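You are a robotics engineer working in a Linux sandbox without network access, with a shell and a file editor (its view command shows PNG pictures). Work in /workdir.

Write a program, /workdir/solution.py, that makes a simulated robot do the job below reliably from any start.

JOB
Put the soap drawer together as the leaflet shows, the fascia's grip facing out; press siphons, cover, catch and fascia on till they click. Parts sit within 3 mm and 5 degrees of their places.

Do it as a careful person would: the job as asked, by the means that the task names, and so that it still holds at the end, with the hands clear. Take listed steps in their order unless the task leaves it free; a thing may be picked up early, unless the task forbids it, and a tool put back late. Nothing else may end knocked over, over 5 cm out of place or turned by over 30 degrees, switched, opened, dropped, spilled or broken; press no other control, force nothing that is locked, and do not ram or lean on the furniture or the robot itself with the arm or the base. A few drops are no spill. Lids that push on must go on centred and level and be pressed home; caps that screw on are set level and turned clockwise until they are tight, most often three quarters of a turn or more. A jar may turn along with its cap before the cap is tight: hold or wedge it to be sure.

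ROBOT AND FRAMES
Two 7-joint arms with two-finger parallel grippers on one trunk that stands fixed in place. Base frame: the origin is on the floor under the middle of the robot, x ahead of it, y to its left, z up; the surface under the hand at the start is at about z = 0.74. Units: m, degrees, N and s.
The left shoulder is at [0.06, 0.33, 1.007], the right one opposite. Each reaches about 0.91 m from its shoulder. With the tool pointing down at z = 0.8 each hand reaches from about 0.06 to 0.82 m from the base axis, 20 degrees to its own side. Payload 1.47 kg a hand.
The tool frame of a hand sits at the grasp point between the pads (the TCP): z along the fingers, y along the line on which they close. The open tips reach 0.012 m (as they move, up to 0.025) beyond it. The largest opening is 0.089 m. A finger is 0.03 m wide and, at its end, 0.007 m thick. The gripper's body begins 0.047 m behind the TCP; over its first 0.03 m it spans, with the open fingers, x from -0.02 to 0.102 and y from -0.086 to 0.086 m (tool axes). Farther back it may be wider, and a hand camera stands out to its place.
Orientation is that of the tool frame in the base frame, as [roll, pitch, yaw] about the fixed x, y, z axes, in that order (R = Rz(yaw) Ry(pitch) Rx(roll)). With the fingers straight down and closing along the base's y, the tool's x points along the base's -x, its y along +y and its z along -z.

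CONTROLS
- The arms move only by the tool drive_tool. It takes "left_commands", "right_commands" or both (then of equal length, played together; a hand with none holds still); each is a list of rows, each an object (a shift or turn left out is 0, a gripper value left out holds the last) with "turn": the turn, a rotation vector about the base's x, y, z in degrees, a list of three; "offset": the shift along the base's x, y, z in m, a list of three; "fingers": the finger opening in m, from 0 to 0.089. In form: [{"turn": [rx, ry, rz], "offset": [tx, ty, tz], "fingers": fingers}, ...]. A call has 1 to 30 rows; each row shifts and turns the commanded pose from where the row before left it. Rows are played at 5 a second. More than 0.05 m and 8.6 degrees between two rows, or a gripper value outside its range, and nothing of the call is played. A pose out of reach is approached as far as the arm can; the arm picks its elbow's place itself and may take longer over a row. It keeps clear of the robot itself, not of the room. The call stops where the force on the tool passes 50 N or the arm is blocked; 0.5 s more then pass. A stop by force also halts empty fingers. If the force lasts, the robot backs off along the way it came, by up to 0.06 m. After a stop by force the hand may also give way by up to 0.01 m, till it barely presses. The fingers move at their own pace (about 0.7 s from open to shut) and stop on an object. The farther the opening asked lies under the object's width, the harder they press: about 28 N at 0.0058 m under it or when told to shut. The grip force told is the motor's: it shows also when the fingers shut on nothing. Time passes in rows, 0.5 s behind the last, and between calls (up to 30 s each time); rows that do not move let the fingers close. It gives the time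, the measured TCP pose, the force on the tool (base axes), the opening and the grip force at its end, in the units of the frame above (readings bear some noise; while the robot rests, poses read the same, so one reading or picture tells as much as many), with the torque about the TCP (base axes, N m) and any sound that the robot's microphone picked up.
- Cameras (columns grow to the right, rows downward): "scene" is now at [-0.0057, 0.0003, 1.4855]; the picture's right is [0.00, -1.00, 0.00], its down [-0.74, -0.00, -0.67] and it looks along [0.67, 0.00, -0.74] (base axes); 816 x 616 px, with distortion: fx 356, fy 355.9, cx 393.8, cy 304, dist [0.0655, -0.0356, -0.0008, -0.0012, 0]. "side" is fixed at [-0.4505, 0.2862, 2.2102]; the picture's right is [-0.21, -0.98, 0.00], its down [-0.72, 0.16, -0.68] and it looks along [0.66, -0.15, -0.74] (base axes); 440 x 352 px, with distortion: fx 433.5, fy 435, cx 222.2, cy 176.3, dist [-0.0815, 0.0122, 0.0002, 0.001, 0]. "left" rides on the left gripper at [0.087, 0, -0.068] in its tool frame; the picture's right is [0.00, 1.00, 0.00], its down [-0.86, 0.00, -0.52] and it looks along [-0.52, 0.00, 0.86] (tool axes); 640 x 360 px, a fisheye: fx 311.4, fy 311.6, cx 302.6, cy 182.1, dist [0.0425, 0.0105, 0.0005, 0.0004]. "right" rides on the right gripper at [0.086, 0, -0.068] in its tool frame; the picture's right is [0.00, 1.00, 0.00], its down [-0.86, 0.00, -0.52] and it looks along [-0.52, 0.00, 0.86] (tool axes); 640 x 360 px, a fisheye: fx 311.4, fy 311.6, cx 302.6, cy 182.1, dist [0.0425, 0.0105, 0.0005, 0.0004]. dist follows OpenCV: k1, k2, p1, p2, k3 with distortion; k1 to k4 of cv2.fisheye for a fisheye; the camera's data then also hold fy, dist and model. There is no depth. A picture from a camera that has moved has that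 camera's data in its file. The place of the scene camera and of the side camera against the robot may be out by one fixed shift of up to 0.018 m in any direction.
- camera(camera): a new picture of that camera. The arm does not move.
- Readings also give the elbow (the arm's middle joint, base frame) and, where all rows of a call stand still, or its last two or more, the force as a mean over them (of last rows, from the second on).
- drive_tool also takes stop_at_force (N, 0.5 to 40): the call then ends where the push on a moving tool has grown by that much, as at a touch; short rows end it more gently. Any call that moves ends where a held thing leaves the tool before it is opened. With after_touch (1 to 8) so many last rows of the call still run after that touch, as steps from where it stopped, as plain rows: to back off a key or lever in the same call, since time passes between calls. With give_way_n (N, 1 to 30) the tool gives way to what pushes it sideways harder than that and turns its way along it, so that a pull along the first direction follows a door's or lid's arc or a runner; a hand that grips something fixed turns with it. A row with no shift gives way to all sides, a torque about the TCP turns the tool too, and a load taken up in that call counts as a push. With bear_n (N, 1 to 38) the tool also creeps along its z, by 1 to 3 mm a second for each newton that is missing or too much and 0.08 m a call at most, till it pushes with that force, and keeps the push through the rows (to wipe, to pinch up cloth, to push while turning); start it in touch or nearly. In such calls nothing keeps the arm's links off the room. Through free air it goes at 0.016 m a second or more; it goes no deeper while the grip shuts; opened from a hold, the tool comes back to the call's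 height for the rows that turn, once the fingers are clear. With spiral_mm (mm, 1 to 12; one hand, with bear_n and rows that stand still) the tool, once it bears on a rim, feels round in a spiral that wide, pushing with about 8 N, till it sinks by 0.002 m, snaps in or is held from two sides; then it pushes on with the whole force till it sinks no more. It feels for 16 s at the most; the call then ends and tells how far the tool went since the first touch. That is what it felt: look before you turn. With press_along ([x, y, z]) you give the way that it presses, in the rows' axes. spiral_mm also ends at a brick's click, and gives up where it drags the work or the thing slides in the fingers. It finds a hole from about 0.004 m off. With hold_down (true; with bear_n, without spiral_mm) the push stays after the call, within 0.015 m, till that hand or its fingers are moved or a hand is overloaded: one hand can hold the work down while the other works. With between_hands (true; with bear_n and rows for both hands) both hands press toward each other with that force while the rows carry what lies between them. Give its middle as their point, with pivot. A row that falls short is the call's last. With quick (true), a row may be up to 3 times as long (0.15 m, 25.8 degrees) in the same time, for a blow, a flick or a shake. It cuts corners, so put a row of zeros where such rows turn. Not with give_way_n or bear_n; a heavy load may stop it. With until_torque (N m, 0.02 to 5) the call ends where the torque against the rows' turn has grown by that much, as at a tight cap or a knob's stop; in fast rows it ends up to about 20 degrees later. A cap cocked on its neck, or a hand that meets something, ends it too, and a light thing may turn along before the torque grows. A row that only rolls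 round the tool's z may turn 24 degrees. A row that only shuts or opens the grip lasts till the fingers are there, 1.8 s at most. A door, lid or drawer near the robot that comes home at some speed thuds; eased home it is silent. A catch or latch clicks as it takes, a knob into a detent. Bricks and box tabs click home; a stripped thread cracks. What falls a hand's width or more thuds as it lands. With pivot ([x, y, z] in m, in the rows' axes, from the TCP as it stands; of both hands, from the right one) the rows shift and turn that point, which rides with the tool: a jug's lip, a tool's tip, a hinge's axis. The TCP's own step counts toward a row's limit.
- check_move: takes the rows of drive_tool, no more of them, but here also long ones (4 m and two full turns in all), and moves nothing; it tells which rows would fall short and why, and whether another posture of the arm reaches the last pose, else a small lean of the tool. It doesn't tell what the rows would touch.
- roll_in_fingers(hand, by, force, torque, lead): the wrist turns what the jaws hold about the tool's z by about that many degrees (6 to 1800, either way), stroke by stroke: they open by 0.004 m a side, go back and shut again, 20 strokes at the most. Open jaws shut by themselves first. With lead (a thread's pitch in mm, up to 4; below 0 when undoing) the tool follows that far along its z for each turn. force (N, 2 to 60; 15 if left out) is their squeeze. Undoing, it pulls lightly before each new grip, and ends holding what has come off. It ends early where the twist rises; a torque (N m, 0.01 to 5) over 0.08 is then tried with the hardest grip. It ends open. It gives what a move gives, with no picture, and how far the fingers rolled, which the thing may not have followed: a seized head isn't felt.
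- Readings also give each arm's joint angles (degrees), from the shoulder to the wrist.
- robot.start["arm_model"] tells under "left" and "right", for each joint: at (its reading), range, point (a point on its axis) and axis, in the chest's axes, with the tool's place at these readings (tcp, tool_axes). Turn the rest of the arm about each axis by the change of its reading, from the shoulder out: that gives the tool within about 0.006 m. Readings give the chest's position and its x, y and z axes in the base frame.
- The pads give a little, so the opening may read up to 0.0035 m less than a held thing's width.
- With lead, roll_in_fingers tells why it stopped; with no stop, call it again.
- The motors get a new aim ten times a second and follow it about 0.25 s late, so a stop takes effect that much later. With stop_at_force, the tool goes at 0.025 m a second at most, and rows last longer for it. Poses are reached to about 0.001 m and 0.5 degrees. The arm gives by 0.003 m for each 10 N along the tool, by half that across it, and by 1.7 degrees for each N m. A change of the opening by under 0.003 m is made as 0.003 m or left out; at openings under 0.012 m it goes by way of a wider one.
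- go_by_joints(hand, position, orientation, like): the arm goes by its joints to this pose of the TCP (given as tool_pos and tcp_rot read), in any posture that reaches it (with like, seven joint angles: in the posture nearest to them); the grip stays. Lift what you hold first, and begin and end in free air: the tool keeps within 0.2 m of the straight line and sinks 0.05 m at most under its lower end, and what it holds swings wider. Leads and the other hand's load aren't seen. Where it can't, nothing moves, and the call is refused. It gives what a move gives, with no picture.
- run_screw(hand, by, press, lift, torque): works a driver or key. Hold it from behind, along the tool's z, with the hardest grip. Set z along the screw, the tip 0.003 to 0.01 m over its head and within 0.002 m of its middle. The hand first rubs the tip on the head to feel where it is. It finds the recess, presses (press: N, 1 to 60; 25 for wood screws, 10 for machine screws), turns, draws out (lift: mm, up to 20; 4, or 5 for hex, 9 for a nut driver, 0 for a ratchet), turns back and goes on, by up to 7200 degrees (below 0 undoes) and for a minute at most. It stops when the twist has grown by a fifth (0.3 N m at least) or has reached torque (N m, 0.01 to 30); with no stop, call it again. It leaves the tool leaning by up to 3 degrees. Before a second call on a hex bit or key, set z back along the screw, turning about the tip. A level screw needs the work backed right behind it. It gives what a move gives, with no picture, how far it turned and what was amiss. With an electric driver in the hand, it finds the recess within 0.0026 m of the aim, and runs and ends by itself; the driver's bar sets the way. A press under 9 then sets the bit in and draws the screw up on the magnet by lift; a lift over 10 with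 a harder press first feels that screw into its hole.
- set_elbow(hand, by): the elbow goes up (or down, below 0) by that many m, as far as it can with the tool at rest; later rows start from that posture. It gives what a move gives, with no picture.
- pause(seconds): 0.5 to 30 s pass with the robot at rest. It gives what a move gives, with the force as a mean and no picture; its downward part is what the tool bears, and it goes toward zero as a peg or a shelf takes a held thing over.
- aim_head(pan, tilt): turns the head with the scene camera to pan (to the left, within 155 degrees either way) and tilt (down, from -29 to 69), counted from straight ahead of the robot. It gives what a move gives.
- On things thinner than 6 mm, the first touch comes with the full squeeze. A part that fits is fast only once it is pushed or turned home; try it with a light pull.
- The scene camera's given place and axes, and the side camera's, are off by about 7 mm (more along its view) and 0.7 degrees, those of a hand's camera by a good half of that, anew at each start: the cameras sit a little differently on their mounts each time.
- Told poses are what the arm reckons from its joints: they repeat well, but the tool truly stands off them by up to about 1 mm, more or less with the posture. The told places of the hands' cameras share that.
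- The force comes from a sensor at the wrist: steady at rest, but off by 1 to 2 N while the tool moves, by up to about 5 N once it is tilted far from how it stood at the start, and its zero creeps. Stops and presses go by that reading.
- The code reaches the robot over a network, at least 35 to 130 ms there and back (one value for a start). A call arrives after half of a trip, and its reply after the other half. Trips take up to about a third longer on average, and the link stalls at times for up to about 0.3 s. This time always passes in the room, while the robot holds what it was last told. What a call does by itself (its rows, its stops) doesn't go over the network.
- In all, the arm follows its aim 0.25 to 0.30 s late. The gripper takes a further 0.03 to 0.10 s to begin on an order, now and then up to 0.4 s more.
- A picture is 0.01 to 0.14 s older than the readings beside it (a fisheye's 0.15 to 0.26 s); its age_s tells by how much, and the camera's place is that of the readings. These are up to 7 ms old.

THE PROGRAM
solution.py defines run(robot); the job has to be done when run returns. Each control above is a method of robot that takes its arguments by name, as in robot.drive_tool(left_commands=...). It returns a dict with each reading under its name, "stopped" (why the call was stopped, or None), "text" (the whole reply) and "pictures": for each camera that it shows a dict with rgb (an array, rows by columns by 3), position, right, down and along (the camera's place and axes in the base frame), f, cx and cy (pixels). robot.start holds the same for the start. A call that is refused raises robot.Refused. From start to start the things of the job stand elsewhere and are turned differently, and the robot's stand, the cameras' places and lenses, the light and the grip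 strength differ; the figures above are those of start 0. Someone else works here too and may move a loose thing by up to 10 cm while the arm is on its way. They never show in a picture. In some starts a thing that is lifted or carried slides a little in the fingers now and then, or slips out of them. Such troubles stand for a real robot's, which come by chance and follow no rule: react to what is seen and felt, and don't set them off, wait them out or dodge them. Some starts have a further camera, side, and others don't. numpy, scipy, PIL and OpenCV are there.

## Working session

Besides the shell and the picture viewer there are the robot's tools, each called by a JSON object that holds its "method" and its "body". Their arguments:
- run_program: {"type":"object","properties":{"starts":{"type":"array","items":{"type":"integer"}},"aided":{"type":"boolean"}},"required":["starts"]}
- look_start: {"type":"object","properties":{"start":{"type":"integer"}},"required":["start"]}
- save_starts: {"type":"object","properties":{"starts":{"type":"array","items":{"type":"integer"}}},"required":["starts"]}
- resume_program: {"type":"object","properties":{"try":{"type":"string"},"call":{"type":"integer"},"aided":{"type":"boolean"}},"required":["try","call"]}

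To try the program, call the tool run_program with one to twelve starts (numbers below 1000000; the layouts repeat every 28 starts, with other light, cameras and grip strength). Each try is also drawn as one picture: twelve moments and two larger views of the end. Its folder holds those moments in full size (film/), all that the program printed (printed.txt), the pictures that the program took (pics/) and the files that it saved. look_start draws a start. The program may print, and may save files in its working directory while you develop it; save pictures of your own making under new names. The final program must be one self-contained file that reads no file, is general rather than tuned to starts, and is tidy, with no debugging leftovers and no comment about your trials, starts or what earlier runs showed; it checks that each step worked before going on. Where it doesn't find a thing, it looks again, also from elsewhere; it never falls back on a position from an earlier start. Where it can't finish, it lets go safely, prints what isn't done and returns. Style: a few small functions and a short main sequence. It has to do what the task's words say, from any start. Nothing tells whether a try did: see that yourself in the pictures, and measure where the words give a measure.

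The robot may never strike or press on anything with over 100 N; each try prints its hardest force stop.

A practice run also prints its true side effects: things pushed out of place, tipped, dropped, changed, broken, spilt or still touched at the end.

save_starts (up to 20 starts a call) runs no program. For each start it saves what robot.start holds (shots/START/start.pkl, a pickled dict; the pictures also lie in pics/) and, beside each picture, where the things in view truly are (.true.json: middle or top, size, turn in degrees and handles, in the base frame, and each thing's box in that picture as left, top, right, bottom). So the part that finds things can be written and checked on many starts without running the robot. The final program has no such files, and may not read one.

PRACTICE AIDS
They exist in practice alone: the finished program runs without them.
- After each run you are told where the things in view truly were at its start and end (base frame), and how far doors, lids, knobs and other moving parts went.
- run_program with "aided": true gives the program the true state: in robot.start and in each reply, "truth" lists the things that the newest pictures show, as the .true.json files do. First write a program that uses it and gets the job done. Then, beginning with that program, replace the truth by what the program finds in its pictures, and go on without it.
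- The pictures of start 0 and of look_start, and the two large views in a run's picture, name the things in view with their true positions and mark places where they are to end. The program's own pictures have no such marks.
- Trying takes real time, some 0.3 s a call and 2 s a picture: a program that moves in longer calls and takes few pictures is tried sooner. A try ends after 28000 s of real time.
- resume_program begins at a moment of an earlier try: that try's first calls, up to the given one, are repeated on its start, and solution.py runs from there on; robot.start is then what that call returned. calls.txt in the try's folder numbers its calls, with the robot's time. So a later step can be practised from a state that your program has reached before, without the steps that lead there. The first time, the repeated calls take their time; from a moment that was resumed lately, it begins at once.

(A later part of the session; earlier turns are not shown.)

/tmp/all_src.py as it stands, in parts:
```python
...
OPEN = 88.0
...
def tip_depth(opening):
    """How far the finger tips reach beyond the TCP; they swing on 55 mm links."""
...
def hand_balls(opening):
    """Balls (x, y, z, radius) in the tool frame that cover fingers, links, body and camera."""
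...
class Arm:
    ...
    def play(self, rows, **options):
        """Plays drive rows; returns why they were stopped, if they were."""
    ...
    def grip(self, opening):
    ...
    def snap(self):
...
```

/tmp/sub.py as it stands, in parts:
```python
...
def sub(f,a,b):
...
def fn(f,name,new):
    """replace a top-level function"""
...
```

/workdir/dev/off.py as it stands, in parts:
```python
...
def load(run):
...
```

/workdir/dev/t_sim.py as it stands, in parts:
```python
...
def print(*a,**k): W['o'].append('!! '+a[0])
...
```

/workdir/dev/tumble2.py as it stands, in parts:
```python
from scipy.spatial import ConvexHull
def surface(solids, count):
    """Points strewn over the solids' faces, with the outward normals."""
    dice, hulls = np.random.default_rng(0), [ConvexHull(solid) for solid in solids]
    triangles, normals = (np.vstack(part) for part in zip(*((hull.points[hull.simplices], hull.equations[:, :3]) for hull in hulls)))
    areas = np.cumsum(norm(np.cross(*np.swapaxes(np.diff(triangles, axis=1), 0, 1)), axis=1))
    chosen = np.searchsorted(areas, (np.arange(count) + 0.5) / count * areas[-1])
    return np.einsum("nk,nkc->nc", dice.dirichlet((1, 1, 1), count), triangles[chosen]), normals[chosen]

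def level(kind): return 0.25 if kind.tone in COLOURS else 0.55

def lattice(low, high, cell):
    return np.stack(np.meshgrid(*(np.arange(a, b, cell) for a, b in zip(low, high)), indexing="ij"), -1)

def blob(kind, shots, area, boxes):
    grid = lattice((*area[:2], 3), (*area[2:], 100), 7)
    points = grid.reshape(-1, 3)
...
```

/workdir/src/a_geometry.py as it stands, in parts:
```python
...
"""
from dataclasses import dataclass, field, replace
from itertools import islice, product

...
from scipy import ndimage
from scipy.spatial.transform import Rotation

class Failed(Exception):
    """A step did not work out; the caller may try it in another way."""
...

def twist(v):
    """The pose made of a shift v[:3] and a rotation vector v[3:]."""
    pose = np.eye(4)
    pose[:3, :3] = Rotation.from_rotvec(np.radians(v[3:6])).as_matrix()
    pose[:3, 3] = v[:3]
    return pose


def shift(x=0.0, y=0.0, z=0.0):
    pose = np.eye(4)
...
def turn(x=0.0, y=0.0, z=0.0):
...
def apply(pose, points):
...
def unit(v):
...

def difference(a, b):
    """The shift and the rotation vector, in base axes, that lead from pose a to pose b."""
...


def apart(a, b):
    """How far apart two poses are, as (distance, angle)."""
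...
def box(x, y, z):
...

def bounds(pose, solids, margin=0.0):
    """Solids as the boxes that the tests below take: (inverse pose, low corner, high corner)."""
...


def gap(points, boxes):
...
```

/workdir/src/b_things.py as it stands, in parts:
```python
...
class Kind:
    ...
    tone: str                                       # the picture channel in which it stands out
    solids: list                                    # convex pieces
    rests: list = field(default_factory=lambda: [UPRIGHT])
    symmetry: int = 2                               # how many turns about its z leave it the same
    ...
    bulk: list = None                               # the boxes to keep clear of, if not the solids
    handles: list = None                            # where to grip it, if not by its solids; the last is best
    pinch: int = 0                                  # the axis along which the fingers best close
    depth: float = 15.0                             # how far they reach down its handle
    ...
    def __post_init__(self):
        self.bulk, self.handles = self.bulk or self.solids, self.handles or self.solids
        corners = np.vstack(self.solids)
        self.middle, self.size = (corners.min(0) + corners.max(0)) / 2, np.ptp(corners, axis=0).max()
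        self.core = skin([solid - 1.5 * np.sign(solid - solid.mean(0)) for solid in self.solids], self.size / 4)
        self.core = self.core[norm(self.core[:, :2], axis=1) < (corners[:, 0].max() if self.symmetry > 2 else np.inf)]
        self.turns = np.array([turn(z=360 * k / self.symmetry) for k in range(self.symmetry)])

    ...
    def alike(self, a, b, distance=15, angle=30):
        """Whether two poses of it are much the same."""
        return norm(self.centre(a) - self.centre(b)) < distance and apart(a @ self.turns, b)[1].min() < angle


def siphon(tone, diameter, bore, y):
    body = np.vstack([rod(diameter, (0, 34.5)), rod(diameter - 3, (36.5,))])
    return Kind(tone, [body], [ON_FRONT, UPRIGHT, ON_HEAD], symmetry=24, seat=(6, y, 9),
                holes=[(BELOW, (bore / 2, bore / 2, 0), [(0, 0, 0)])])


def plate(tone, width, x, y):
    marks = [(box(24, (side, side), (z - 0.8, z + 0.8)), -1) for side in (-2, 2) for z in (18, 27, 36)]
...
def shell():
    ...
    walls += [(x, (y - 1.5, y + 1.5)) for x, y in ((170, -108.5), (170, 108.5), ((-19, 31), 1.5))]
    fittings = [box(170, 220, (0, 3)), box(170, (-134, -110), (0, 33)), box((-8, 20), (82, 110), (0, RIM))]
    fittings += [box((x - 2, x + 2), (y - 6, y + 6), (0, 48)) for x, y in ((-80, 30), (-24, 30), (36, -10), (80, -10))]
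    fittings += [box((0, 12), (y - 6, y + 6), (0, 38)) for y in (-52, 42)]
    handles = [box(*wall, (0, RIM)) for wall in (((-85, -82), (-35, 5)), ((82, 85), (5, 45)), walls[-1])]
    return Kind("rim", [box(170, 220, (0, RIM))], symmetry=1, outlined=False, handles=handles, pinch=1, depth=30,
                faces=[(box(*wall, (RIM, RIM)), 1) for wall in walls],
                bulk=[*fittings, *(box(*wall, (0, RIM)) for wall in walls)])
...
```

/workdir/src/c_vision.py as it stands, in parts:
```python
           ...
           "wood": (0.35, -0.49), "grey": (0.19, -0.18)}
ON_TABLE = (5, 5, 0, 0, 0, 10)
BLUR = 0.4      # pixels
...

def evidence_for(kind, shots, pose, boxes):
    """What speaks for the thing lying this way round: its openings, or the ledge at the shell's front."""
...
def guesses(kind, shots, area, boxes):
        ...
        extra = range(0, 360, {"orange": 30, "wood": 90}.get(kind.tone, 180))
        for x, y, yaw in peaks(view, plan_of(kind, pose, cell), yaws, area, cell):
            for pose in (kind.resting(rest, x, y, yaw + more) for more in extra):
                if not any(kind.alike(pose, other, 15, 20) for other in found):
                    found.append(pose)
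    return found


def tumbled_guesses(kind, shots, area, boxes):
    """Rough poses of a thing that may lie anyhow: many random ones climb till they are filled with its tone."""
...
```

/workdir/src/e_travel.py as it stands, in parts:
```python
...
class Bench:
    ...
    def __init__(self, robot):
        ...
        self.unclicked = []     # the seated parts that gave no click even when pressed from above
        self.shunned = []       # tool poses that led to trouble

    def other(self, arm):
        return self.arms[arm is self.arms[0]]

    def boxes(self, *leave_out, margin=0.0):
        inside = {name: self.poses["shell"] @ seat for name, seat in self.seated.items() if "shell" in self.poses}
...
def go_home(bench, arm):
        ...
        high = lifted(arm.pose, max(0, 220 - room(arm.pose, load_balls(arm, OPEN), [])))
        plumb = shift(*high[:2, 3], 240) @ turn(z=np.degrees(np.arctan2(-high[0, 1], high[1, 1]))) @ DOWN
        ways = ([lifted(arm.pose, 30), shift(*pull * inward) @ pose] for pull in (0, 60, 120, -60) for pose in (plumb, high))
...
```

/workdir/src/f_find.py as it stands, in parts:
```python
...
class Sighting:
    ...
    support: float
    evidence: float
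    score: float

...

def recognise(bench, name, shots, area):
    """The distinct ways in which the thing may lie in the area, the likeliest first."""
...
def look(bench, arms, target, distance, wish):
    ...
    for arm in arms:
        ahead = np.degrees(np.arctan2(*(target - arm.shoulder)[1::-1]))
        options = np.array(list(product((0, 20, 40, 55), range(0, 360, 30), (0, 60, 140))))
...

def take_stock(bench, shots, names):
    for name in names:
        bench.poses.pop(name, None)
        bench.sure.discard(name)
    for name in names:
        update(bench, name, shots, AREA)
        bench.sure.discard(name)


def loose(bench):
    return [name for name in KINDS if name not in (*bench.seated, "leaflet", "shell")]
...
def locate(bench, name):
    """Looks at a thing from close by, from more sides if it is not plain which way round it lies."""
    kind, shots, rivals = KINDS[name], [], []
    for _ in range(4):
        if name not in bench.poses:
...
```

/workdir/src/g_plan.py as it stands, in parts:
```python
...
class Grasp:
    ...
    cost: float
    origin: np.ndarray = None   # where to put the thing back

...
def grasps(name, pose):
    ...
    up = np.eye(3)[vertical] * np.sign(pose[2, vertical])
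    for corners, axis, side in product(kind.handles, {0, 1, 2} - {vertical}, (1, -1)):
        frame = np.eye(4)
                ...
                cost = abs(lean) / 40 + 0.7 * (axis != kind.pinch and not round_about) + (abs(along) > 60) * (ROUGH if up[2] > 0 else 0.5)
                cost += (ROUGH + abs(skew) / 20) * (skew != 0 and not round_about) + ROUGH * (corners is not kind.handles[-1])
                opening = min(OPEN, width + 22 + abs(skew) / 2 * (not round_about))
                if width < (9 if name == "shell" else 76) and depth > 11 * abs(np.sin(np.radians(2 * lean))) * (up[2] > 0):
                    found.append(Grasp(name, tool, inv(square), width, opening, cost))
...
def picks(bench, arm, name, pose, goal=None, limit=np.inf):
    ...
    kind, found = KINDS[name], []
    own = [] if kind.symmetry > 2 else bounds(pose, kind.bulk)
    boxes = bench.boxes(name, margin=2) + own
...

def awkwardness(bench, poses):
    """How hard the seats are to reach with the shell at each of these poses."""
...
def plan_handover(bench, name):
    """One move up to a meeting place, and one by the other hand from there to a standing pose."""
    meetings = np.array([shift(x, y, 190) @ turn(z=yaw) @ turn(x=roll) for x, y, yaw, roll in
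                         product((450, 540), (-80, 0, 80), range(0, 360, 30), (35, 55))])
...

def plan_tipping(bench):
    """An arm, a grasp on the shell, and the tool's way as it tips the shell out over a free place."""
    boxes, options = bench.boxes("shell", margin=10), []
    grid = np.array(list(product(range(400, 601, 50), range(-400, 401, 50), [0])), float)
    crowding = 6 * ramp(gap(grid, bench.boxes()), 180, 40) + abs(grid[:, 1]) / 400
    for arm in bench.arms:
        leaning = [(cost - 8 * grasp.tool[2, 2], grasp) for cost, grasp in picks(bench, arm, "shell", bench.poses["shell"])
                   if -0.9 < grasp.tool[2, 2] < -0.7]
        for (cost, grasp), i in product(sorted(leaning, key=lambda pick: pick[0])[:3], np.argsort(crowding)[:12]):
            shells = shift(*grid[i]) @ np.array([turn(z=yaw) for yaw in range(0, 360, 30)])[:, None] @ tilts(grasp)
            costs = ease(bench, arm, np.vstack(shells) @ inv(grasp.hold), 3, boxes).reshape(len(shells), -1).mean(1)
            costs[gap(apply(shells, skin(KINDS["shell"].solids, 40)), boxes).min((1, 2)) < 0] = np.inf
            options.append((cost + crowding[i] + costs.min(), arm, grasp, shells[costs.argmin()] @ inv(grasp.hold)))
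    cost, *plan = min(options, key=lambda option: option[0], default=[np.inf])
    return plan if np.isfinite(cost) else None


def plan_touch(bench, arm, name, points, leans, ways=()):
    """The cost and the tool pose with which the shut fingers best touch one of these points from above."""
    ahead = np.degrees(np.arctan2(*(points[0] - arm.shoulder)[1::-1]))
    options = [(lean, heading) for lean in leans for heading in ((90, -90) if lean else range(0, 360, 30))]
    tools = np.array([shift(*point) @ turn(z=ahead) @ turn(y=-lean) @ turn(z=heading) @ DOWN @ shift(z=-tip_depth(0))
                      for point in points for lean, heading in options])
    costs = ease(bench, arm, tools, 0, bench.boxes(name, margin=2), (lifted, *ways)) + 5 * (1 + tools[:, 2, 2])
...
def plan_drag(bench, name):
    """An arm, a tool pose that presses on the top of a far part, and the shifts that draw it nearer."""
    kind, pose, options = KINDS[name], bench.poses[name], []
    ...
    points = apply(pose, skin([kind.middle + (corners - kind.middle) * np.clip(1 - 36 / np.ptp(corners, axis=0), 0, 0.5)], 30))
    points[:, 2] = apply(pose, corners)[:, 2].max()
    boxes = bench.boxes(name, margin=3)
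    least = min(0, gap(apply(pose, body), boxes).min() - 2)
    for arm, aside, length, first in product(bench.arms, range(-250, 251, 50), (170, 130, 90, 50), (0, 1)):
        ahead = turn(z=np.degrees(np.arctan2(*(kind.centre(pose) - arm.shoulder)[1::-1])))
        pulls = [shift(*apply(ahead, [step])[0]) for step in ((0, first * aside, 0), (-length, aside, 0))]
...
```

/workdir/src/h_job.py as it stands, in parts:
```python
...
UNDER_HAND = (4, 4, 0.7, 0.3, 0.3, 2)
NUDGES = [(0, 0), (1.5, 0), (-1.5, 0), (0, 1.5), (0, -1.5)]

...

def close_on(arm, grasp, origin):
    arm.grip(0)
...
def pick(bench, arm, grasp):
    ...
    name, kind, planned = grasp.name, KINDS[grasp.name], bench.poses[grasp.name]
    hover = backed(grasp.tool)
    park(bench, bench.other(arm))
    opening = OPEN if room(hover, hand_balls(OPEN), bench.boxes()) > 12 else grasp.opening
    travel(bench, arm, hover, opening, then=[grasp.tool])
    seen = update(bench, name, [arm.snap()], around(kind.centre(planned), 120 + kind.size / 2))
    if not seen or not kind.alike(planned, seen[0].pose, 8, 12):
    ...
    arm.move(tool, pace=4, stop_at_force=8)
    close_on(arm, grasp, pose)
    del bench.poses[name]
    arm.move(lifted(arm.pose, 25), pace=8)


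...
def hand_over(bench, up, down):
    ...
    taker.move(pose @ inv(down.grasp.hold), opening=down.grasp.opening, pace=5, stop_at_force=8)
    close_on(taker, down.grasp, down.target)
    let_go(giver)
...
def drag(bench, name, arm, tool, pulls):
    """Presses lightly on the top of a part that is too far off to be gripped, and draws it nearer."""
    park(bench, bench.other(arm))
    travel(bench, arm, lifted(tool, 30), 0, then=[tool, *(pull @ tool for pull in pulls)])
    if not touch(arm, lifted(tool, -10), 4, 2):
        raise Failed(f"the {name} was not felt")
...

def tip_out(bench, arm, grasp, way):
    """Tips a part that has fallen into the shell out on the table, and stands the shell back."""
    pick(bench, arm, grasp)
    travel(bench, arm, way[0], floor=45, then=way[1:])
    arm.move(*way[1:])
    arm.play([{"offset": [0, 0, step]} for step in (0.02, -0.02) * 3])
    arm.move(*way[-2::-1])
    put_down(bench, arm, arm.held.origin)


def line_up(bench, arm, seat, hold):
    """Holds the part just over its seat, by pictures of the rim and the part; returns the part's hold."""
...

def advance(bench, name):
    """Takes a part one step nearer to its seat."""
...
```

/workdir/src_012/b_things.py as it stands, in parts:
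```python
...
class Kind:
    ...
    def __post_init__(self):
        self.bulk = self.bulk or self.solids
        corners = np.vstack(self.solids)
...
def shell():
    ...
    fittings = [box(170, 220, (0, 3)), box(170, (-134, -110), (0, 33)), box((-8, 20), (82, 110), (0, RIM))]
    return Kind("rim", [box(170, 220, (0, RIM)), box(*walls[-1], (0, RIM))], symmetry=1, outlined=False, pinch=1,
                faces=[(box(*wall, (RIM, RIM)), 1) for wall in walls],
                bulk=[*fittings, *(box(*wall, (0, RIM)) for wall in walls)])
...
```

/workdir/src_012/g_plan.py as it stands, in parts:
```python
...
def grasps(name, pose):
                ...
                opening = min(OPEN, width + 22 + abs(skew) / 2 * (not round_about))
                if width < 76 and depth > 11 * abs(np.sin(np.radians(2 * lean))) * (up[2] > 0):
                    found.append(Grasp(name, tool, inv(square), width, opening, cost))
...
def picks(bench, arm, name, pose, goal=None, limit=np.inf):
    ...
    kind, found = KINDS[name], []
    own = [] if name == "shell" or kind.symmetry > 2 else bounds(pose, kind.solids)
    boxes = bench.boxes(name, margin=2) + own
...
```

```bash
cd /workdir/dev; cat > /tmp/e.py <<'EOF'
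exec(open('/tmp/sub.py').read())
# geometry
sub('a_geometry.py','from dataclasses import','from collections import Counter\nfrom dataclasses import')
sub('a_geometry.py','from itertools import','from functools import partial\nfrom itertools import')
sub('a_geometry.py','from scipy.spatial.transform','from scipy.spatial import ConvexHull\nfrom scipy.spatial.transform')
sub('a_geometry.py','''def bounds(pose''','''def surface(solids, count):
    """Points strewn evenly over the faces of convex solids, and the outward normals there."""
    hulls = [ConvexHull(solid) for solid in solids]
    triangles = np.vstack([hull.points[hull.simplices] for hull in hulls])
    areas = np.cumsum(norm(np.cross(*np.diff(triangles, axis=1).swapaxes(0, 1)), axis=1))
    chosen = np.searchsorted(areas, (np.arange(count) + 0.5) / count * areas[-1])
    points = np.einsum("nk,nkc->nc", np.random.default_rng(0).dirichlet((1, 1, 1), count), triangles[chosen])
    return points, np.vstack([hull.equations for hull in hulls])[chosen, :3]


def lattice(low, high, cell):
    return np.stack(np.meshgrid(*(np.arange(a, b, cell) for a, b in zip(low, high)), indexing="ij"), -1)


def bounds(pose''')
fn('a_geometry.py','twist','''
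def twist(v):
    """The pose made of a shift v[:3] and a rotation vector v[3:]; rows of v give several."""
    v = np.asarray(v, float)
    pose = np.tile(np.eye(4), (*v.shape[:-1], 1, 1))
    pose[..., :3, :3] = Rotation.from_rotvec(v[..., 3:], degrees=True).as_matrix()
    pose[..., :3, 3] = v[..., :3]
    return pose
''')
# things
sub('b_things.py','''    solids: list                                    # convex pieces
''','''    solids: list                                    # convex pieces; the last is its best handle
''')
sub('b_things.py','''    handles: list = None                            # where to grip it, if not by its solids; the last is best
''','')
sub('b_things.py','self.bulk, self.handles = self.bulk or self.solids, self.handles or self.solids','self.bulk = self.bulk or self.solids')
t=open('/workdir/src/b_things.py').read()
i=t.index('        self.core = skin'); j=t.index('        self.turns =')
open('/workdir/src/b_things.py','w').write(t[:i]+'        self.points, self.normals = surface(self.solids, 240)\n'+t[j:])
sub('b_things.py','''    handles = [box(*wall, (0, RIM)) for wall in (((-85, -82), (-35, 5)), ((82, 85), (5, 45)), walls[-1])]
    return Kind("rim", [box(170, 220, (0, RIM))], symmetry=1, outlined=False, handles=handles, pinch=1, depth=30,
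''','''    return Kind("rim", [box(170, 220, (0, RIM)), box(*walls[-1], (0, RIM))], symmetry=1, outlined=False, pinch=1,
''')
sub('b_things.py','fittings = [box(170, 220, (0, 3))','fittings = [box(170, 220, (0, 2))')
# vision
sub('c_vision.py','ON_TABLE = (5, 5, 0, 0, 0, 10)','ON_TABLE, ANYHOW = (5, 5, 0, 0, 0, 10), (5, 5, 5, 11, 11, 11)')
fn('c_vision.py','tumbled_guesses','''
def threshold(kind):
    """How much of its tone tells a thing from its background."""
    return 0.25 if kind.tone in COLOURS else 0.55


def blob(kind, shots, area, boxes):
    """The point in the area round which the shots agree best on the thing's tone."""
    grid = lattice((*area[:2], 3), (*area[2:], 100), 7)
    points = grid.reshape(-1, 3)
    fill = ramp(filling(shots, kind.tone, points, boxes) - threshold(kind), 0, 0.2) * (gap(points, boxes) > 0)
    return points[ndimage.gaussian_filter(fill.reshape(grid.shape[:3]), kind.size / 40).argmax()]


def tumbled_guesses(kind, shots, area, boxes):
    """Rough poses of a thing that may lie anyhow: many random ones climb till they cover the most of its tone."""
    centre, cell, dice = blob(kind, shots, area, boxes), kind.size / 32, np.random.default_rng(0)
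    grid = lattice(centre - kind.size, centre + kind.size, cell)
    points = grid.reshape(-1, 3)
    blocked = np.minimum(gap(points, boxes), points[:, 2]) < -1
    tones = [sample(shot.tone(kind.tone), shot.project(points).reshape(len(grid), -1, 2)).ravel() for shot in shots]
    gains = np.transpose([shot.shows(points, boxes) * (tone - threshold(kind)) for shot, tone in zip(shots, tones)])
    sights = unit(np.array([shot.camera[:3, 3] for shot in shots]) - centre).T
    normals = kind.normals * (kind.outlined | (kind.normals[:, 2:] > 0.5))
    poses = shift(*centre) @ twist(dice.normal(size=(200, 6)) * (0, 0, 0, 150, 150, 150))
    for spread in np.geomspace(1, 0.06, 24):
        steps = spread * dice.normal(size=(9 * 200, 6)) * np.repeat((0.15 * kind.size, 29), 3)
        tried = np.concatenate([poses[None], poses @ twist(steps).reshape(9, 200, 4, 4)])
        cells = np.int32((apply(tried, kind.points - kind.middle) - points[0]) / cell + 0.5)
        cells = np.ravel_multi_index(np.moveaxis(cells, -1, 0), grid.shape[:3], mode="clip")
        facing = np.maximum(normals @ (tried[..., :3, :3].swapaxes(-1, -2) @ sights), 0)
        scores = np.einsum("tnps,tnps->tn", facing, gains[cells]) / len(shots) - 0.3 * blocked[cells].sum(-1)
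        poses = tried[scores.argmax(0), np.arange(200)]
    poses = poses[np.argsort(-scores.max(0))] @ shift(*-kind.middle)
    return [max(pose @ kind.turns, key=lambda one: one[2, 1]) for pose in islice(kind.distinct(poses, 5, 12), 16)]
''')
sub('b_things.py','''< distance and apart(a @ self.turns, b)[1].min() < angle
''','''< distance and apart(a @ self.turns, b)[1].min() < angle

    def distinct(self, poses, distance, angle):
        """Those of the poses that are unlike all kept before them."""
        kept = []
        for pose in poses:
            if not any(self.alike(pose, other, distance, angle) for other in kept):
                kept.append(pose)
                yield pose
''')
sub('c_vision.py','''        for x, y, yaw in peaks(view, plan_of(kind, pose, cell), yaws, area, cell):
            for pose in (kind.resting(rest, x, y, yaw + more) for more in extra):
                if not any(kind.alike(pose, other, 15, 20) for other in found):
                    found.append(pose)
    return found
''','''        places = peaks(view, plan_of(kind, pose, cell), yaws, area, cell)
        found += [kind.resting(rest, x, y, yaw + more) for x, y, yaw in places for more in extra]
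    return list(kind.distinct(found, 15, 20))
''')
sub('c_vision.py','''def evidence_for(''','''def filled(kind, shots, pose, boxes):
    """Whether the thing has its tone inside its outline, too."""
    inside = apply(pose, kind.points - 1.5 * kind.normals)
    return not kind.seat or filling(shots, kind.tone, inside, boxes).mean() > 0.6 * threshold(kind)


def evidence_for(''')
# bench
sub('e_travel.py','''        self.shunned = []       # tool poses that led to trouble
''','''        self.shunned = []       # tool poses that led to trouble
        self.carrier = None     # the arm and the grasp of the latest grip
        self.misses = 0         # how many picks in a row came to nothing
        self.upset = False      # whether the latest step failed
''')
sub('e_travel.py','''    def boxes(self''','''    def in_shell(self, name, pose):
        """Whether a part at this pose has its middle in or over the shell."""
        column = bounds(self.poses["shell"], [box(170, 220, 400)]) if KINDS[name].seat else []
        return gap(KINDS[name].centre(pose), column) < 0

    def boxes(self''')
# finding
fn('f_find.py','recognise','''
def starting_poses(bench, name, shots, area, anyhow):
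    """Rough poses of a thing, each with how far it may be off."""
    kind, boxes = KINDS[name], bench.boxes(name, margin=1)
    known = [bench.poses[name]] if name in bench.poses else []
    if name == "leaflet":
        return [(pose, (15, 15, 0, 0, 0, 6)) for pose in leaflet_guesses(shots, area)]
    rough = known + [lifted(pose, FLOOR * bench.in_shell(name, pose)) for pose in guesses(kind, shots, area, boxes)]
    if name in PLATES and "block" in bench.poses:
        rough += [bench.poses["block"] @ quarter @ slot for quarter in (UPRIGHT, turn(z=90)) for slot in SLOTS]
    tumbled = known + tumbled_guesses(kind, shots, area, boxes) if anyhow else []
    return [(pose, ON_TABLE) for pose in rough] + [(pose, ANYHOW) for pose in tumbled]


def recognise(bench, name, shots, area, anyhow=False):
    """The distinct ways in which the thing may lie in the area, the likeliest first."""
    kind, boxes, found = KINDS[name], bench.boxes(name, margin=1), []
    for guess, spread in starting_poses(bench, name, shots, area, anyhow):
        pose, support = refine(kind, shots, guess, boxes, spread)
        if filled(kind, shots, pose, boxes):
            evidence = evidence_for(kind, shots, pose, boxes)
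            trusted = name in bench.sure and kind.alike(pose, bench.poses[name], 150 if name == "shell" else 15)
            trusted = trusted or name in PLATES and pose[2, 2] > 0.9
            found.append(Sighting(pose, support, support + (-0.06 if spread is ANYHOW else 0.5 * evidence + 0.3 * trusted)))
    least = max([0.15 if anyhow else 0.2, *(one.support - 0.2 for one in found)])
    found = sorted((one for one in found if one.support > least), key=lambda one: -one.score)
    return [one for i, one in enumerate(found) if not any(kind.alike(one.pose, better.pose) for better in found[:i])]
''')
sub('f_find.py','''    evidence: float
''','')
fn('f_find.py','update','''
def update(bench, name, shots, area, anyhow=False):
    """Notes where the shots show the thing; returns the ways of lying that are still in question."""
    if name in PLATES and "block" in bench.poses:
        update(bench, "block", shots, around(bench.poses["block"][:3, 3], 170))
    found = recognise(bench, name, shots, area, anyhow)
    found = [one for one in found if one.score > found[0].score - 0.18]
    if found:
        bench.poses[name] = found[0].pose
        plain = not anyhow and (len(found) == 1 or not KINDS[name].holes)
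        (bench.sure.add if plain else bench.sure.discard)(name)
    return found
''')
fn('f_find.py','take_stock','''
def take_stock(bench, shots, names):
    """Finds these things anew in pictures of the whole table; they are yet to be seen from close by."""
    for name in names:
        bench.poses.pop(name, None)
    bench.sure -= {*names}
    for name in names:
        update(bench, name, shots, AREA)
    bench.sure -= {*names} - {"shell"}
''')
fn('f_find.py','search','''
def places(bench, name):
    """Where to look for a thing: where it was, where new surveys of the table show it, and in the shell."""
    kind = KINDS[name]
    if name in bench.poses:
        yield kind.centre(bench.poses[name])
    for heading in (90, -90):
        shots = survey(bench, heading)
        update(bench, "shell", shots, AREA)
        take_stock(bench, shots, loose(bench))
        if name in bench.poses:
            yield kind.centre(bench.poses[name])
        if kind.seat:
            yield blob(kind, shots, AREA, bench.boxes(name))
            yield KINDS["shell"].centre(bench.poses["shell"])
''')
fn('f_find.py','locate','''
def inspect(bench, name, target):
    """The ways a thing may lie near the target, seen from close by and from as many sides as that takes."""
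    kind, shots, rivals = KINDS[name], [], []
    for count in range(4):
        poses = [one.pose for one in rivals] or [bench.poses.get(name, UPRIGHT)]
        normals = np.reshape([pose[:3, :3] @ face[0] for pose in poses for face in kind.holes], (-1, 3))

        def wish(tools, eyes):
            facing = unit(eyes - target) @ normals.T
            return novelty(shots)(tools, eyes) - 1.5 * ramp(facing if rivals else abs(facing), 0.3, 0.65).sum(1)

        shots.append(look(bench, bench.arms, target, 50 + 0.55 * kind.size, wish))
        anyhow = bool(kind.seat) and count > 1 and not (rivals and name in bench.level and rivals[0].support > 0.45)
        rivals = update(bench, name, shots, around(target, 120 + kind.size / 2), anyhow)
        if rivals:
            before, target = target, kind.centre(rivals[0].pose)
            decided = name in bench.sure or anyhow
            if decided and rivals[0].support > 0.45 and norm(target - before) < 40 and count >= bench.upset:
                break
        elif count > 1:
            break
    return rivals


def locate(bench, name):
    """Finds a thing; tells whether it is seen clearly. If not, the least vague sighting is noted, if any."""
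    visited, vague = [], []
    for target in places(bench, name):
        if all(norm((target - other)[:2]) > 50 for other in visited):
            visited.append(target)
            vague += inspect(bench, name, target)[:1]
            if vague and vague[-1].support > 0.35:
                return True
    if name == "shell":
        raise Failed("the shell is not to be seen")
    bench.poses.pop(name, None)
    bench.sure.discard(name)
    if vague:
        bench.poses[name] = max(vague, key=lambda one: one.support).pose
    return False
''')
sub('f_find.py',"not (rivals and name in bench.level and rivals[0].support > 0.45)","(anyhow or not rivals or rivals[0].support < 0.45)")
sub('f_find.py',"    kind, shots, rivals = KINDS[name], [], []\n    for count","    kind, shots, rivals, anyhow = KINDS[name], [], [], False\n    for count")
# planning
sub('g_plan.py','product(kind.handles,','product(kind.solids,')
sub('g_plan.py','corners is not kind.handles[-1]','corners is not kind.solids[-1]')
sub('g_plan.py','''    own = [] if kind.symmetry > 2 else bounds(pose, kind.bulk)''','''    own = [] if name == "shell" or kind.symmetry > 2 else bounds(pose, kind.solids)''')
sub('g_plan.py','if width < (9 if name == "shell" else 76) and','if width < 76 and')
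sub('g_plan.py','''def awkwardness(''','''def plan_fetch(bench, name):
    """A move that sets a part down on a free place just as it is, to come to rest there."""
    pose = bench.poses[name]
    found = moves(bench, name, pose, *spots(bench, name, shift(*-pose[:3, 3]) @ pose))
    return found[0] if found else None


def awkwardness(''')
sub('g_plan.py','''    meetings = np.array([shift(x, y, 190) @ turn(z=yaw) @ turn(x=roll) for''','''    meetings = np.array([shift(x, y, 190) @ turn(z=yaw) @ turn(x=roll * np.sign(bench.poses[name][2, 1])) for''')
fn('g_plan.py','tilts','''
def tilts(end):
    """The shell's poses as it is tipped over the rim at its back (1) or front (-1), that rim just over the origin."""
    poses = [turn(x=-end * angle) @ shift(0, -end * 110, -RIM) for angle in range(0, 136, 15)]
    return np.array([lifted(pose, 18 - apply(pose, np.vstack(KINDS["shell"].bulk))[:, 2].min()) for pose in poses])
''')
fn('g_plan.py','plan_tipping','''
def plan_tipping(bench):
    """An arm, a grasp on a side wall of the shell, and the tool's way as it tips the shell out over a free place."""
    boxes, options = bench.boxes("shell", *bench.seated, margin=10), []
    pours = np.array([shift(x, y) @ turn(z=yaw) for x, y, yaw in
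                      product(range(400, 701, 50), range(-400, 401, 50), range(0, 360, 30))])
    for arm, end, heading, lean in product(bench.arms, (1, -1), (90, -90), (45, 30)):
        tips = shift(-83.5 * end, 5 - 20 * end, RIM - 19) @ turn(x=lean * end) @ turn(z=heading) @ DOWN
        hold = shift(z=tip_depth(3)) @ inv(tips)
        grasp = Grasp("shell", bench.poses["shell"] @ inv(hold), hold, 3, 25, (45 - lean) / 10)
        cost = grasp.cost + ease(bench, arm, grasp.tool[None], 25, bench.boxes("shell", margin=2), (backed, lifted))[0]
        if np.isfinite(cost):
            run_out = apply(pours, [(0, end * y, 0) for y in (0, 80, 200)])
            crowding = 4 * ramp(gap(run_out[:, :2], bench.boxes()).min(1), 130, 30)
            crowding += norm((run_out[:, 2] - (600, 0, 0)) / (90, 200, 1), axis=1)
            best = np.argsort(crowding)[:150]
            shells = pours[best, None] @ tilts(end)
            costs = ease(bench, arm, np.vstack(shells[:, ::3]) @ inv(hold), 3, boxes).reshape(150, -1).mean(1) + crowding[best]
            costs[gap(apply(shells, KINDS["shell"].points), boxes).min((1, 2)) < 0] = np.inf
            options.append((cost + costs.min(), arm, grasp, shells[costs.argmin()] @ inv(hold)))
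    cost, *plan = min(options, key=lambda option: option[0], default=[np.inf])
    return plan if np.isfinite(cost) else None
''')
sub('g_plan.py','''that presses on the top of a far part, and''','''that presses on the top of a part, and''')
sub('g_plan.py','''    points[:, 2] = apply(pose, corners)[:, 2].max()
''','''    points[:, 2] = kind.centre(pose)[2] + np.ptp(body, axis=0)[abs(pose[2, :3]).argmax()] / 2
''')
# job
fn('h_job.py','close_on','''
def close_on(bench, arm, grasp, origin):
    arm.grip(0)
    if arm.opening < 2 or abs(arm.opening - grasp.width) > (12 if origin is None else 4.5):
        raise Failed(f"the fingers missed the {grasp.name}")
    arm.held, bench.carrier = replace(grasp, origin=origin), (arm, grasp)
''')
sub('h_job.py','''    hover = backed(grasp.tool)
''','''    hover = backed(grasp.tool)
    bench.misses += 1
''')
sub('h_job.py','seen = update(bench, name, [arm.snap()]','seen = recognise(bench, name, [arm.snap()]')
sub('h_job.py','''    close_on(arm, grasp, pose)
    del bench.poses[name]
    arm.move(lifted(arm.pose, 25), pace=8)
''','''    close_on(bench, arm, grasp, pose if name in bench.sure else None)
    del bench.poses[name]
    arm.move(lifted(arm.pose, 25), pace=8)
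    bench.misses = 0
''')
sub('h_job.py','close_on(taker,','close_on(bench, taker,')
sub('h_job.py','''a part that is too far off to be gripped,''','''a part that can't be gripped where it is,''')
sub('h_job.py','if not touch(arm, lifted(tool, -10), 4, 2):','if not touch(arm, lifted(tool, -25), 4, 2):')
fn('h_job.py','tip_out','''
def tip_out(bench, arm, grasp, way):
    """Tips what has fallen into the shell out on the table, and stands the shell back."""
    pick(bench, arm, grasp)
    bench.doubtful |= {name for name in bench.seated if name in (*PLATES, *bench.unclicked)}
    travel(bench, arm, lifted(way[0], 30), floor=45, then=way)
    arm.move(*way, pace=8)
    arm.play([{"offset": [0, 0, step]} for step in (0.03, -0.015) * 4])
    arm.move(*lifted(way[::-1], 60))
    put_down(bench, arm, arm.held.origin)
''')
t=open('/workdir/src/h_job.py').read()
i=t.index('def advance(')
open('/workdir/src/h_job.py','w').write(t[:i]+'''def gripping_step(bench, name):
    """The best step that takes a part to its seat or to a better place for that, if it can be gripped."""
    if name in bench.sure:
        direct = plan_insert(bench, name, bench.poses[name])
        if name == "fascia" and bench.poses[name][2, 2] < 0.9:
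            if pair := plan_handover(bench, name):
                return partial(hand_over, bench, *pair)
        elif not direct or direct.cost > 5:
            move = plan_transfer(bench, name, ON_FRONT if name in PLATES else UPRIGHT)
            if move and (not direct or move.cost < direct.cost):
                return partial(carry_out, bench, move)
        if direct:
            return partial(insert, bench, direct)
    move = plan_transfer(bench, name, KINDS[name].rests[0]) or plan_fetch(bench, name)
    return move and partial(carry_out, bench, move)


def freeing_step(bench, name):
    """A step that frees a part which can't be gripped, or which the shell may hide."""
    bench.misses = 0
    if name not in bench.poses or bench.in_shell(name, bench.poses[name]):
        if plan := plan_tipping(bench):
            bench.poses.pop(name, None)
            return partial(tip_out, bench, *plan)
    if name in bench.poses and (plan := plan_drag(bench, name)):
        return partial(drag, bench, name, *plan)
    raise Failed(f"there is no way to take the {name}")


def advance(bench, name):
    """Takes a part one step nearer to its seat."""
    if name in bench.seated:
        return secure(bench, name)
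    step = locate(bench, name) and bench.misses < 3 and gripping_step(bench, name) or freeing_step(bench, name)
    step()


def bring_near(bench, name):
    if move := plan_shell(bench):
        carry_out(bench, move)
        locate(bench, name)


def set_down(bench, arm):
    """Puts a held thing back where it was taken, or else lowers it where the hand is."""
    with suppress(Failed):
        if arm.held.origin is not None:
            put_down(bench, arm, arm.held.origin)
    with suppress(Failed):
        if arm.held:
            touch(arm, lifted(arm.pose, -room(arm.pose, load_balls(arm, OPEN), []) - 2), 4, 4)
            let_go(arm)


def recover(bench):
    """Frees both hands after a failure, and notes where to look for a thing that was dropped."""
    for arm in sorted(bench.arms, key=lambda arm: bool(arm.held)):
        if arm.held:
            set_down(bench, arm)
        elif room(arm.pose, hand_balls(arm.opening), bench.boxes() + arm_boxes(bench.other(arm))) < 45:
            let_go(arm)
    if bench.carrier and bench.carrier[1].name not in (*bench.poses, *bench.seated):
        arm, grasp = bench.carrier
        kind, pose = KINDS[grasp.name], arm.pose @ grasp.hold
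        bench.poses[grasp.name] = kind.resting(kind.rests[0], *kind.centre(pose)[:2], heading_of(pose[:3, 0]))


def attempt(bench, step, name):
    """Takes a step, looking afresh at the shell if the one before failed; tells whether it went well."""
    try:
        if bench.upset:
            locate(bench, "shell")
        step(bench, name)
        bench.upset = False
    except Failed as problem:
        print(f"Trying again, as {problem}.")
        bench.upset = True
        recover(bench)
        bench.sure -= {name} - {"shell"}
    return not bench.upset


def unfinished(bench):
    return [name for name in ORDER if name not in bench.seated or name in bench.doubtful]


def assemble(bench):
    """Works on the first part that is not yet home, till all are or one has taken too long."""
    spent, readings = Counter(), bench.arms[0].readings
    while unfinished(bench):
        name, begun = unfinished(bench)[0], readings["clock"]
        if spent[name] > PATIENCE:
            raise Failed(f"the {name} could not be put in place")
        attempt(bench, advance, name)
        spent[name] += 10 + readings["clock"] - begun


def run(robot):
    bench = Bench(robot)
    try:
        get_bearings(bench)
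        any(attempt(bench, bring_near, "shell") for _ in range(3))
        assemble(bench)
        for arm in bench.arms:
            park(bench, arm)
    except Failed as problem:
        print(f"Stopping, as {problem}.")
    missing = unfinished(bench) + bench.unclicked
    print("Not home: " + ", ".join(missing) if missing else "The soap drawer is together.")
''')
sub('a_geometry.py','from dataclasses import','from contextlib import suppress\nfrom dataclasses import')
sub('a_geometry.py','''def difference(a, b):''','''def heading_of(v):
    return np.degrees(np.arctan2(v[1], v[0]))


def difference(a, b):''')
sub('h_job.py','NUDGES = [(0, 0), (1.5, 0), (-1.5, 0), (0, 1.5), (0, -1.5)]','''NUDGES = [(0, 0), (1.5, 0), (-1.5, 0), (0, 1.5), (0, -1.5), *product((1.7, -1.7), repeat=2), (3, 0), (-3, 0), (0, 3), (0, -3)]
PATIENCE = 1500     # seconds for one part''')
sub('f_find.py','ahead = np.degrees(np.arctan2(*(target - arm.shoulder)[1::-1]))','ahead = heading_of(target - arm.shoulder)')
sub('g_plan.py','ahead = np.degrees(np.arctan2(*(points[0] - arm.shoulder)[1::-1]))','ahead = heading_of(points[0] - arm.shoulder)')
sub('g_plan.py','turn(z=np.degrees(np.arctan2(*(kind.centre(pose) - arm.shoulder)[1::-1])))','turn(z=heading_of(kind.centre(pose) - arm.shoulder))')
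sub('e_travel.py','turn(z=np.degrees(np.arctan2(-high[0, 1], high[1, 1])))','turn(z=heading_of(high[:3, 1]) - 90)')
sub('g_plan.py','''    origin: np.ndarray = None   # where to put the thing back''','''    origin: np.ndarray = None   # where to put the thing back, if that is a good place''')
EOF
python3 /tmp/e.py && cat > /tmp/t1.py <<'EOF'
exec(open('/workdir/dev/off.py').read())
# fill of true sightings in close looks and surveys
from collections import defaultdict
F=defaultdict(list)
for d in sorted(glob.glob('/workdir/runs/012_*')):
    S=load(d)
    for i,s in enumerate(S[:-1]):
        L=s.log; b=Bench(s.arm.robot); b.poses=dict(L['poses']); b.seated=dict(L['seated'])
        if s.tag in('pick',):
            n=[n for n in ORDER if n not in b.seated][0]
            if n in b.poses:
                k=KINDS[n]; bx=b.boxes(n,margin=1); p,sup=refine(k,[s],b.poses[n],bx)
                if sup>0.3: F[n,'pick'].append((filling([s],k.tone,apply(p,k.points-1.5*k.normals),bx).mean(),sup))
    b.poses=dict(S[12].log['poses']); b.seated={}
    for s in S[:4]: s.arm.mount=[x for x in S[12:] if x.arm.side==s.arm.side][0].arm.mount
    for n in ORDER:
        if n in b.poses:
            k=KINDS[n]; bx=b.boxes(n,margin=1); p,sup=refine(k,S[:4],b.poses[n],bx)
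            F[n,'survey'].append((filling(S[:4],k.tone,apply(p,k.points-1.5*k.normals),bx).mean(),sup))
for k,v in F.items():
    v=np.array(v); print(k,len(v),'fill',np.sort(v[:,0])[[0,1,len(v)//2]],'limit %.2f'%(0.6*threshold(KINDS[k[0]])),'sup',np.sort(v[:,1])[[0,1,len(v)//2]])
EOF
timeout 550 python3 - < /tmp/t1.py
```

```text
('green siphon', 'pick') 30 fill [0.42 0.44 0.65] limit 0.15 sup [0.53 0.54 0.8 ]
('blue siphon', 'pick') 31 fill [0.46 0.53 0.64] limit 0.15 sup [0.64 0.69 0.82]
('divider', 'pick') 12 fill [0.34 0.42 0.47] limit 0.33 sup [0.36 0.43 0.48]
('gate', 'pick') 11 fill [0.28 0.29 0.32] limit 0.15 sup [0.55 0.57 0.64]
('cover', 'pick') 17 fill [0.61 0.63 0.66] limit 0.33 sup [0.52 0.52 0.61]
('catch', 'pick') 24 fill [0.47 0.49 0.59] limit 0.15 sup [0.79 0.81 0.87]
('fascia', 'pick') 22 fill [0.5  0.51 0.68] limit 0.33 sup [0.89 0.89 0.92]
('green siphon', 'survey') 12 fill [0.68 0.69 0.75] limit 0.15 sup [0.6  0.75 0.8 ]
('blue siphon', 'survey') 12 fill [0.51 0.63 0.72] limit 0.15 sup [0.59 0.6  0.8 ]
('divider', 'survey') 12 fill [0.31 0.33 0.36] limit 0.33 sup [0.46 0.47 0.56]
('gate', 'survey') 12 fill [0.19 0.29 0.34] limit 0.15 sup [0.36 0.47 0.53]
('cover', 'survey') 12 fill [0.64 0.66 0.67] limit 0.33 sup [0.6  0.62 0.72]
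('catch', 'survey') 12 fill [0.57 0.57 0.62] limit 0.15 sup [0.63 0.68 0.78]
('fascia', 'survey') 12 fill [0.69 0.69 0.72] limit 0.33 sup [0.85 0.86 0.93]
```

```bash
cd /workdir/dev; sed -i 's/,bx).mean(),sup))/,bx),sup))/; s/append((filling(/append((P(/' /tmp/t1.py; sed -i '2a def P(*a): return np.percentile(filling(*a),75)' /tmp/t1.py; cat >> /tmp/t1.py <<'EOF'
S=load('012_start58')
for i in (37,38,39,41,42):
    s=S[i]; L=s.log; b=Bench(s.arm.robot); b.poses=dict(L['poses']); b.seated=dict(L['seated']); k=KINDS['divider']; bx=b.boxes('divider',margin=1)
    b.poses.pop('gate',None); bx2=b.boxes('divider',margin=1)
    for g in [b.poses['block']@sl for sl in SLOTS]:
        p,sup=refine(k,[s],g,bx2); print(i,s.tag,'%.2f %.2f'%(sup,P([s],k.tone,apply(p,k.points-1.5*k.normals),bx2)),end=' | ')
    print()
EOF
timeout 550 python3 - < /tmp/t1.py | grep -E "divider|gate|cover|fascia|^[0-9]"
```

```text
('divider', 'pick') 12 fill [0.38 0.68 0.72] limit 0.33 sup [0.36 0.43 0.48]
('gate', 'pick') 11 fill [0.35 0.39 0.42] limit 0.15 sup [0.55 0.57 0.64]
('cover', 'pick') 17 fill [0.74 0.75 0.79] limit 0.33 sup [0.52 0.52 0.61]
('fascia', 'pick') 22 fill [0.69 0.69 0.72] limit 0.33 sup [0.89 0.89 0.92]
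('divider', 'survey') 12 fill [0.35 0.38 0.45] limit 0.33 sup [0.46 0.47 0.56]
('gate', 'survey') 12 fill [0.25 0.36 0.44] limit 0.15 sup [0.36 0.47 0.53]
('cover', 'survey') 12 fill [0.78 0.79 0.81] limit 0.33 sup [0.6  0.62 0.72]
('fascia', 'survey') 12 fill [0.73 0.75 0.77] limit 0.33 sup [0.85 0.86 0.93]
37 locate 0.16 0.07 | 37 locate 0.05 0.07 | 
38 locate 0.20 0.13 | 38 locate 0.06 0.25 | 
39 survey 0.39 0.20 | 39 survey 0.06 0.07 | 
41 survey 0.00 0.25 | 41 survey 0.00 0.25 | 
42 survey 0.00 0.25 | 42 survey 0.00 0.25 | 
```

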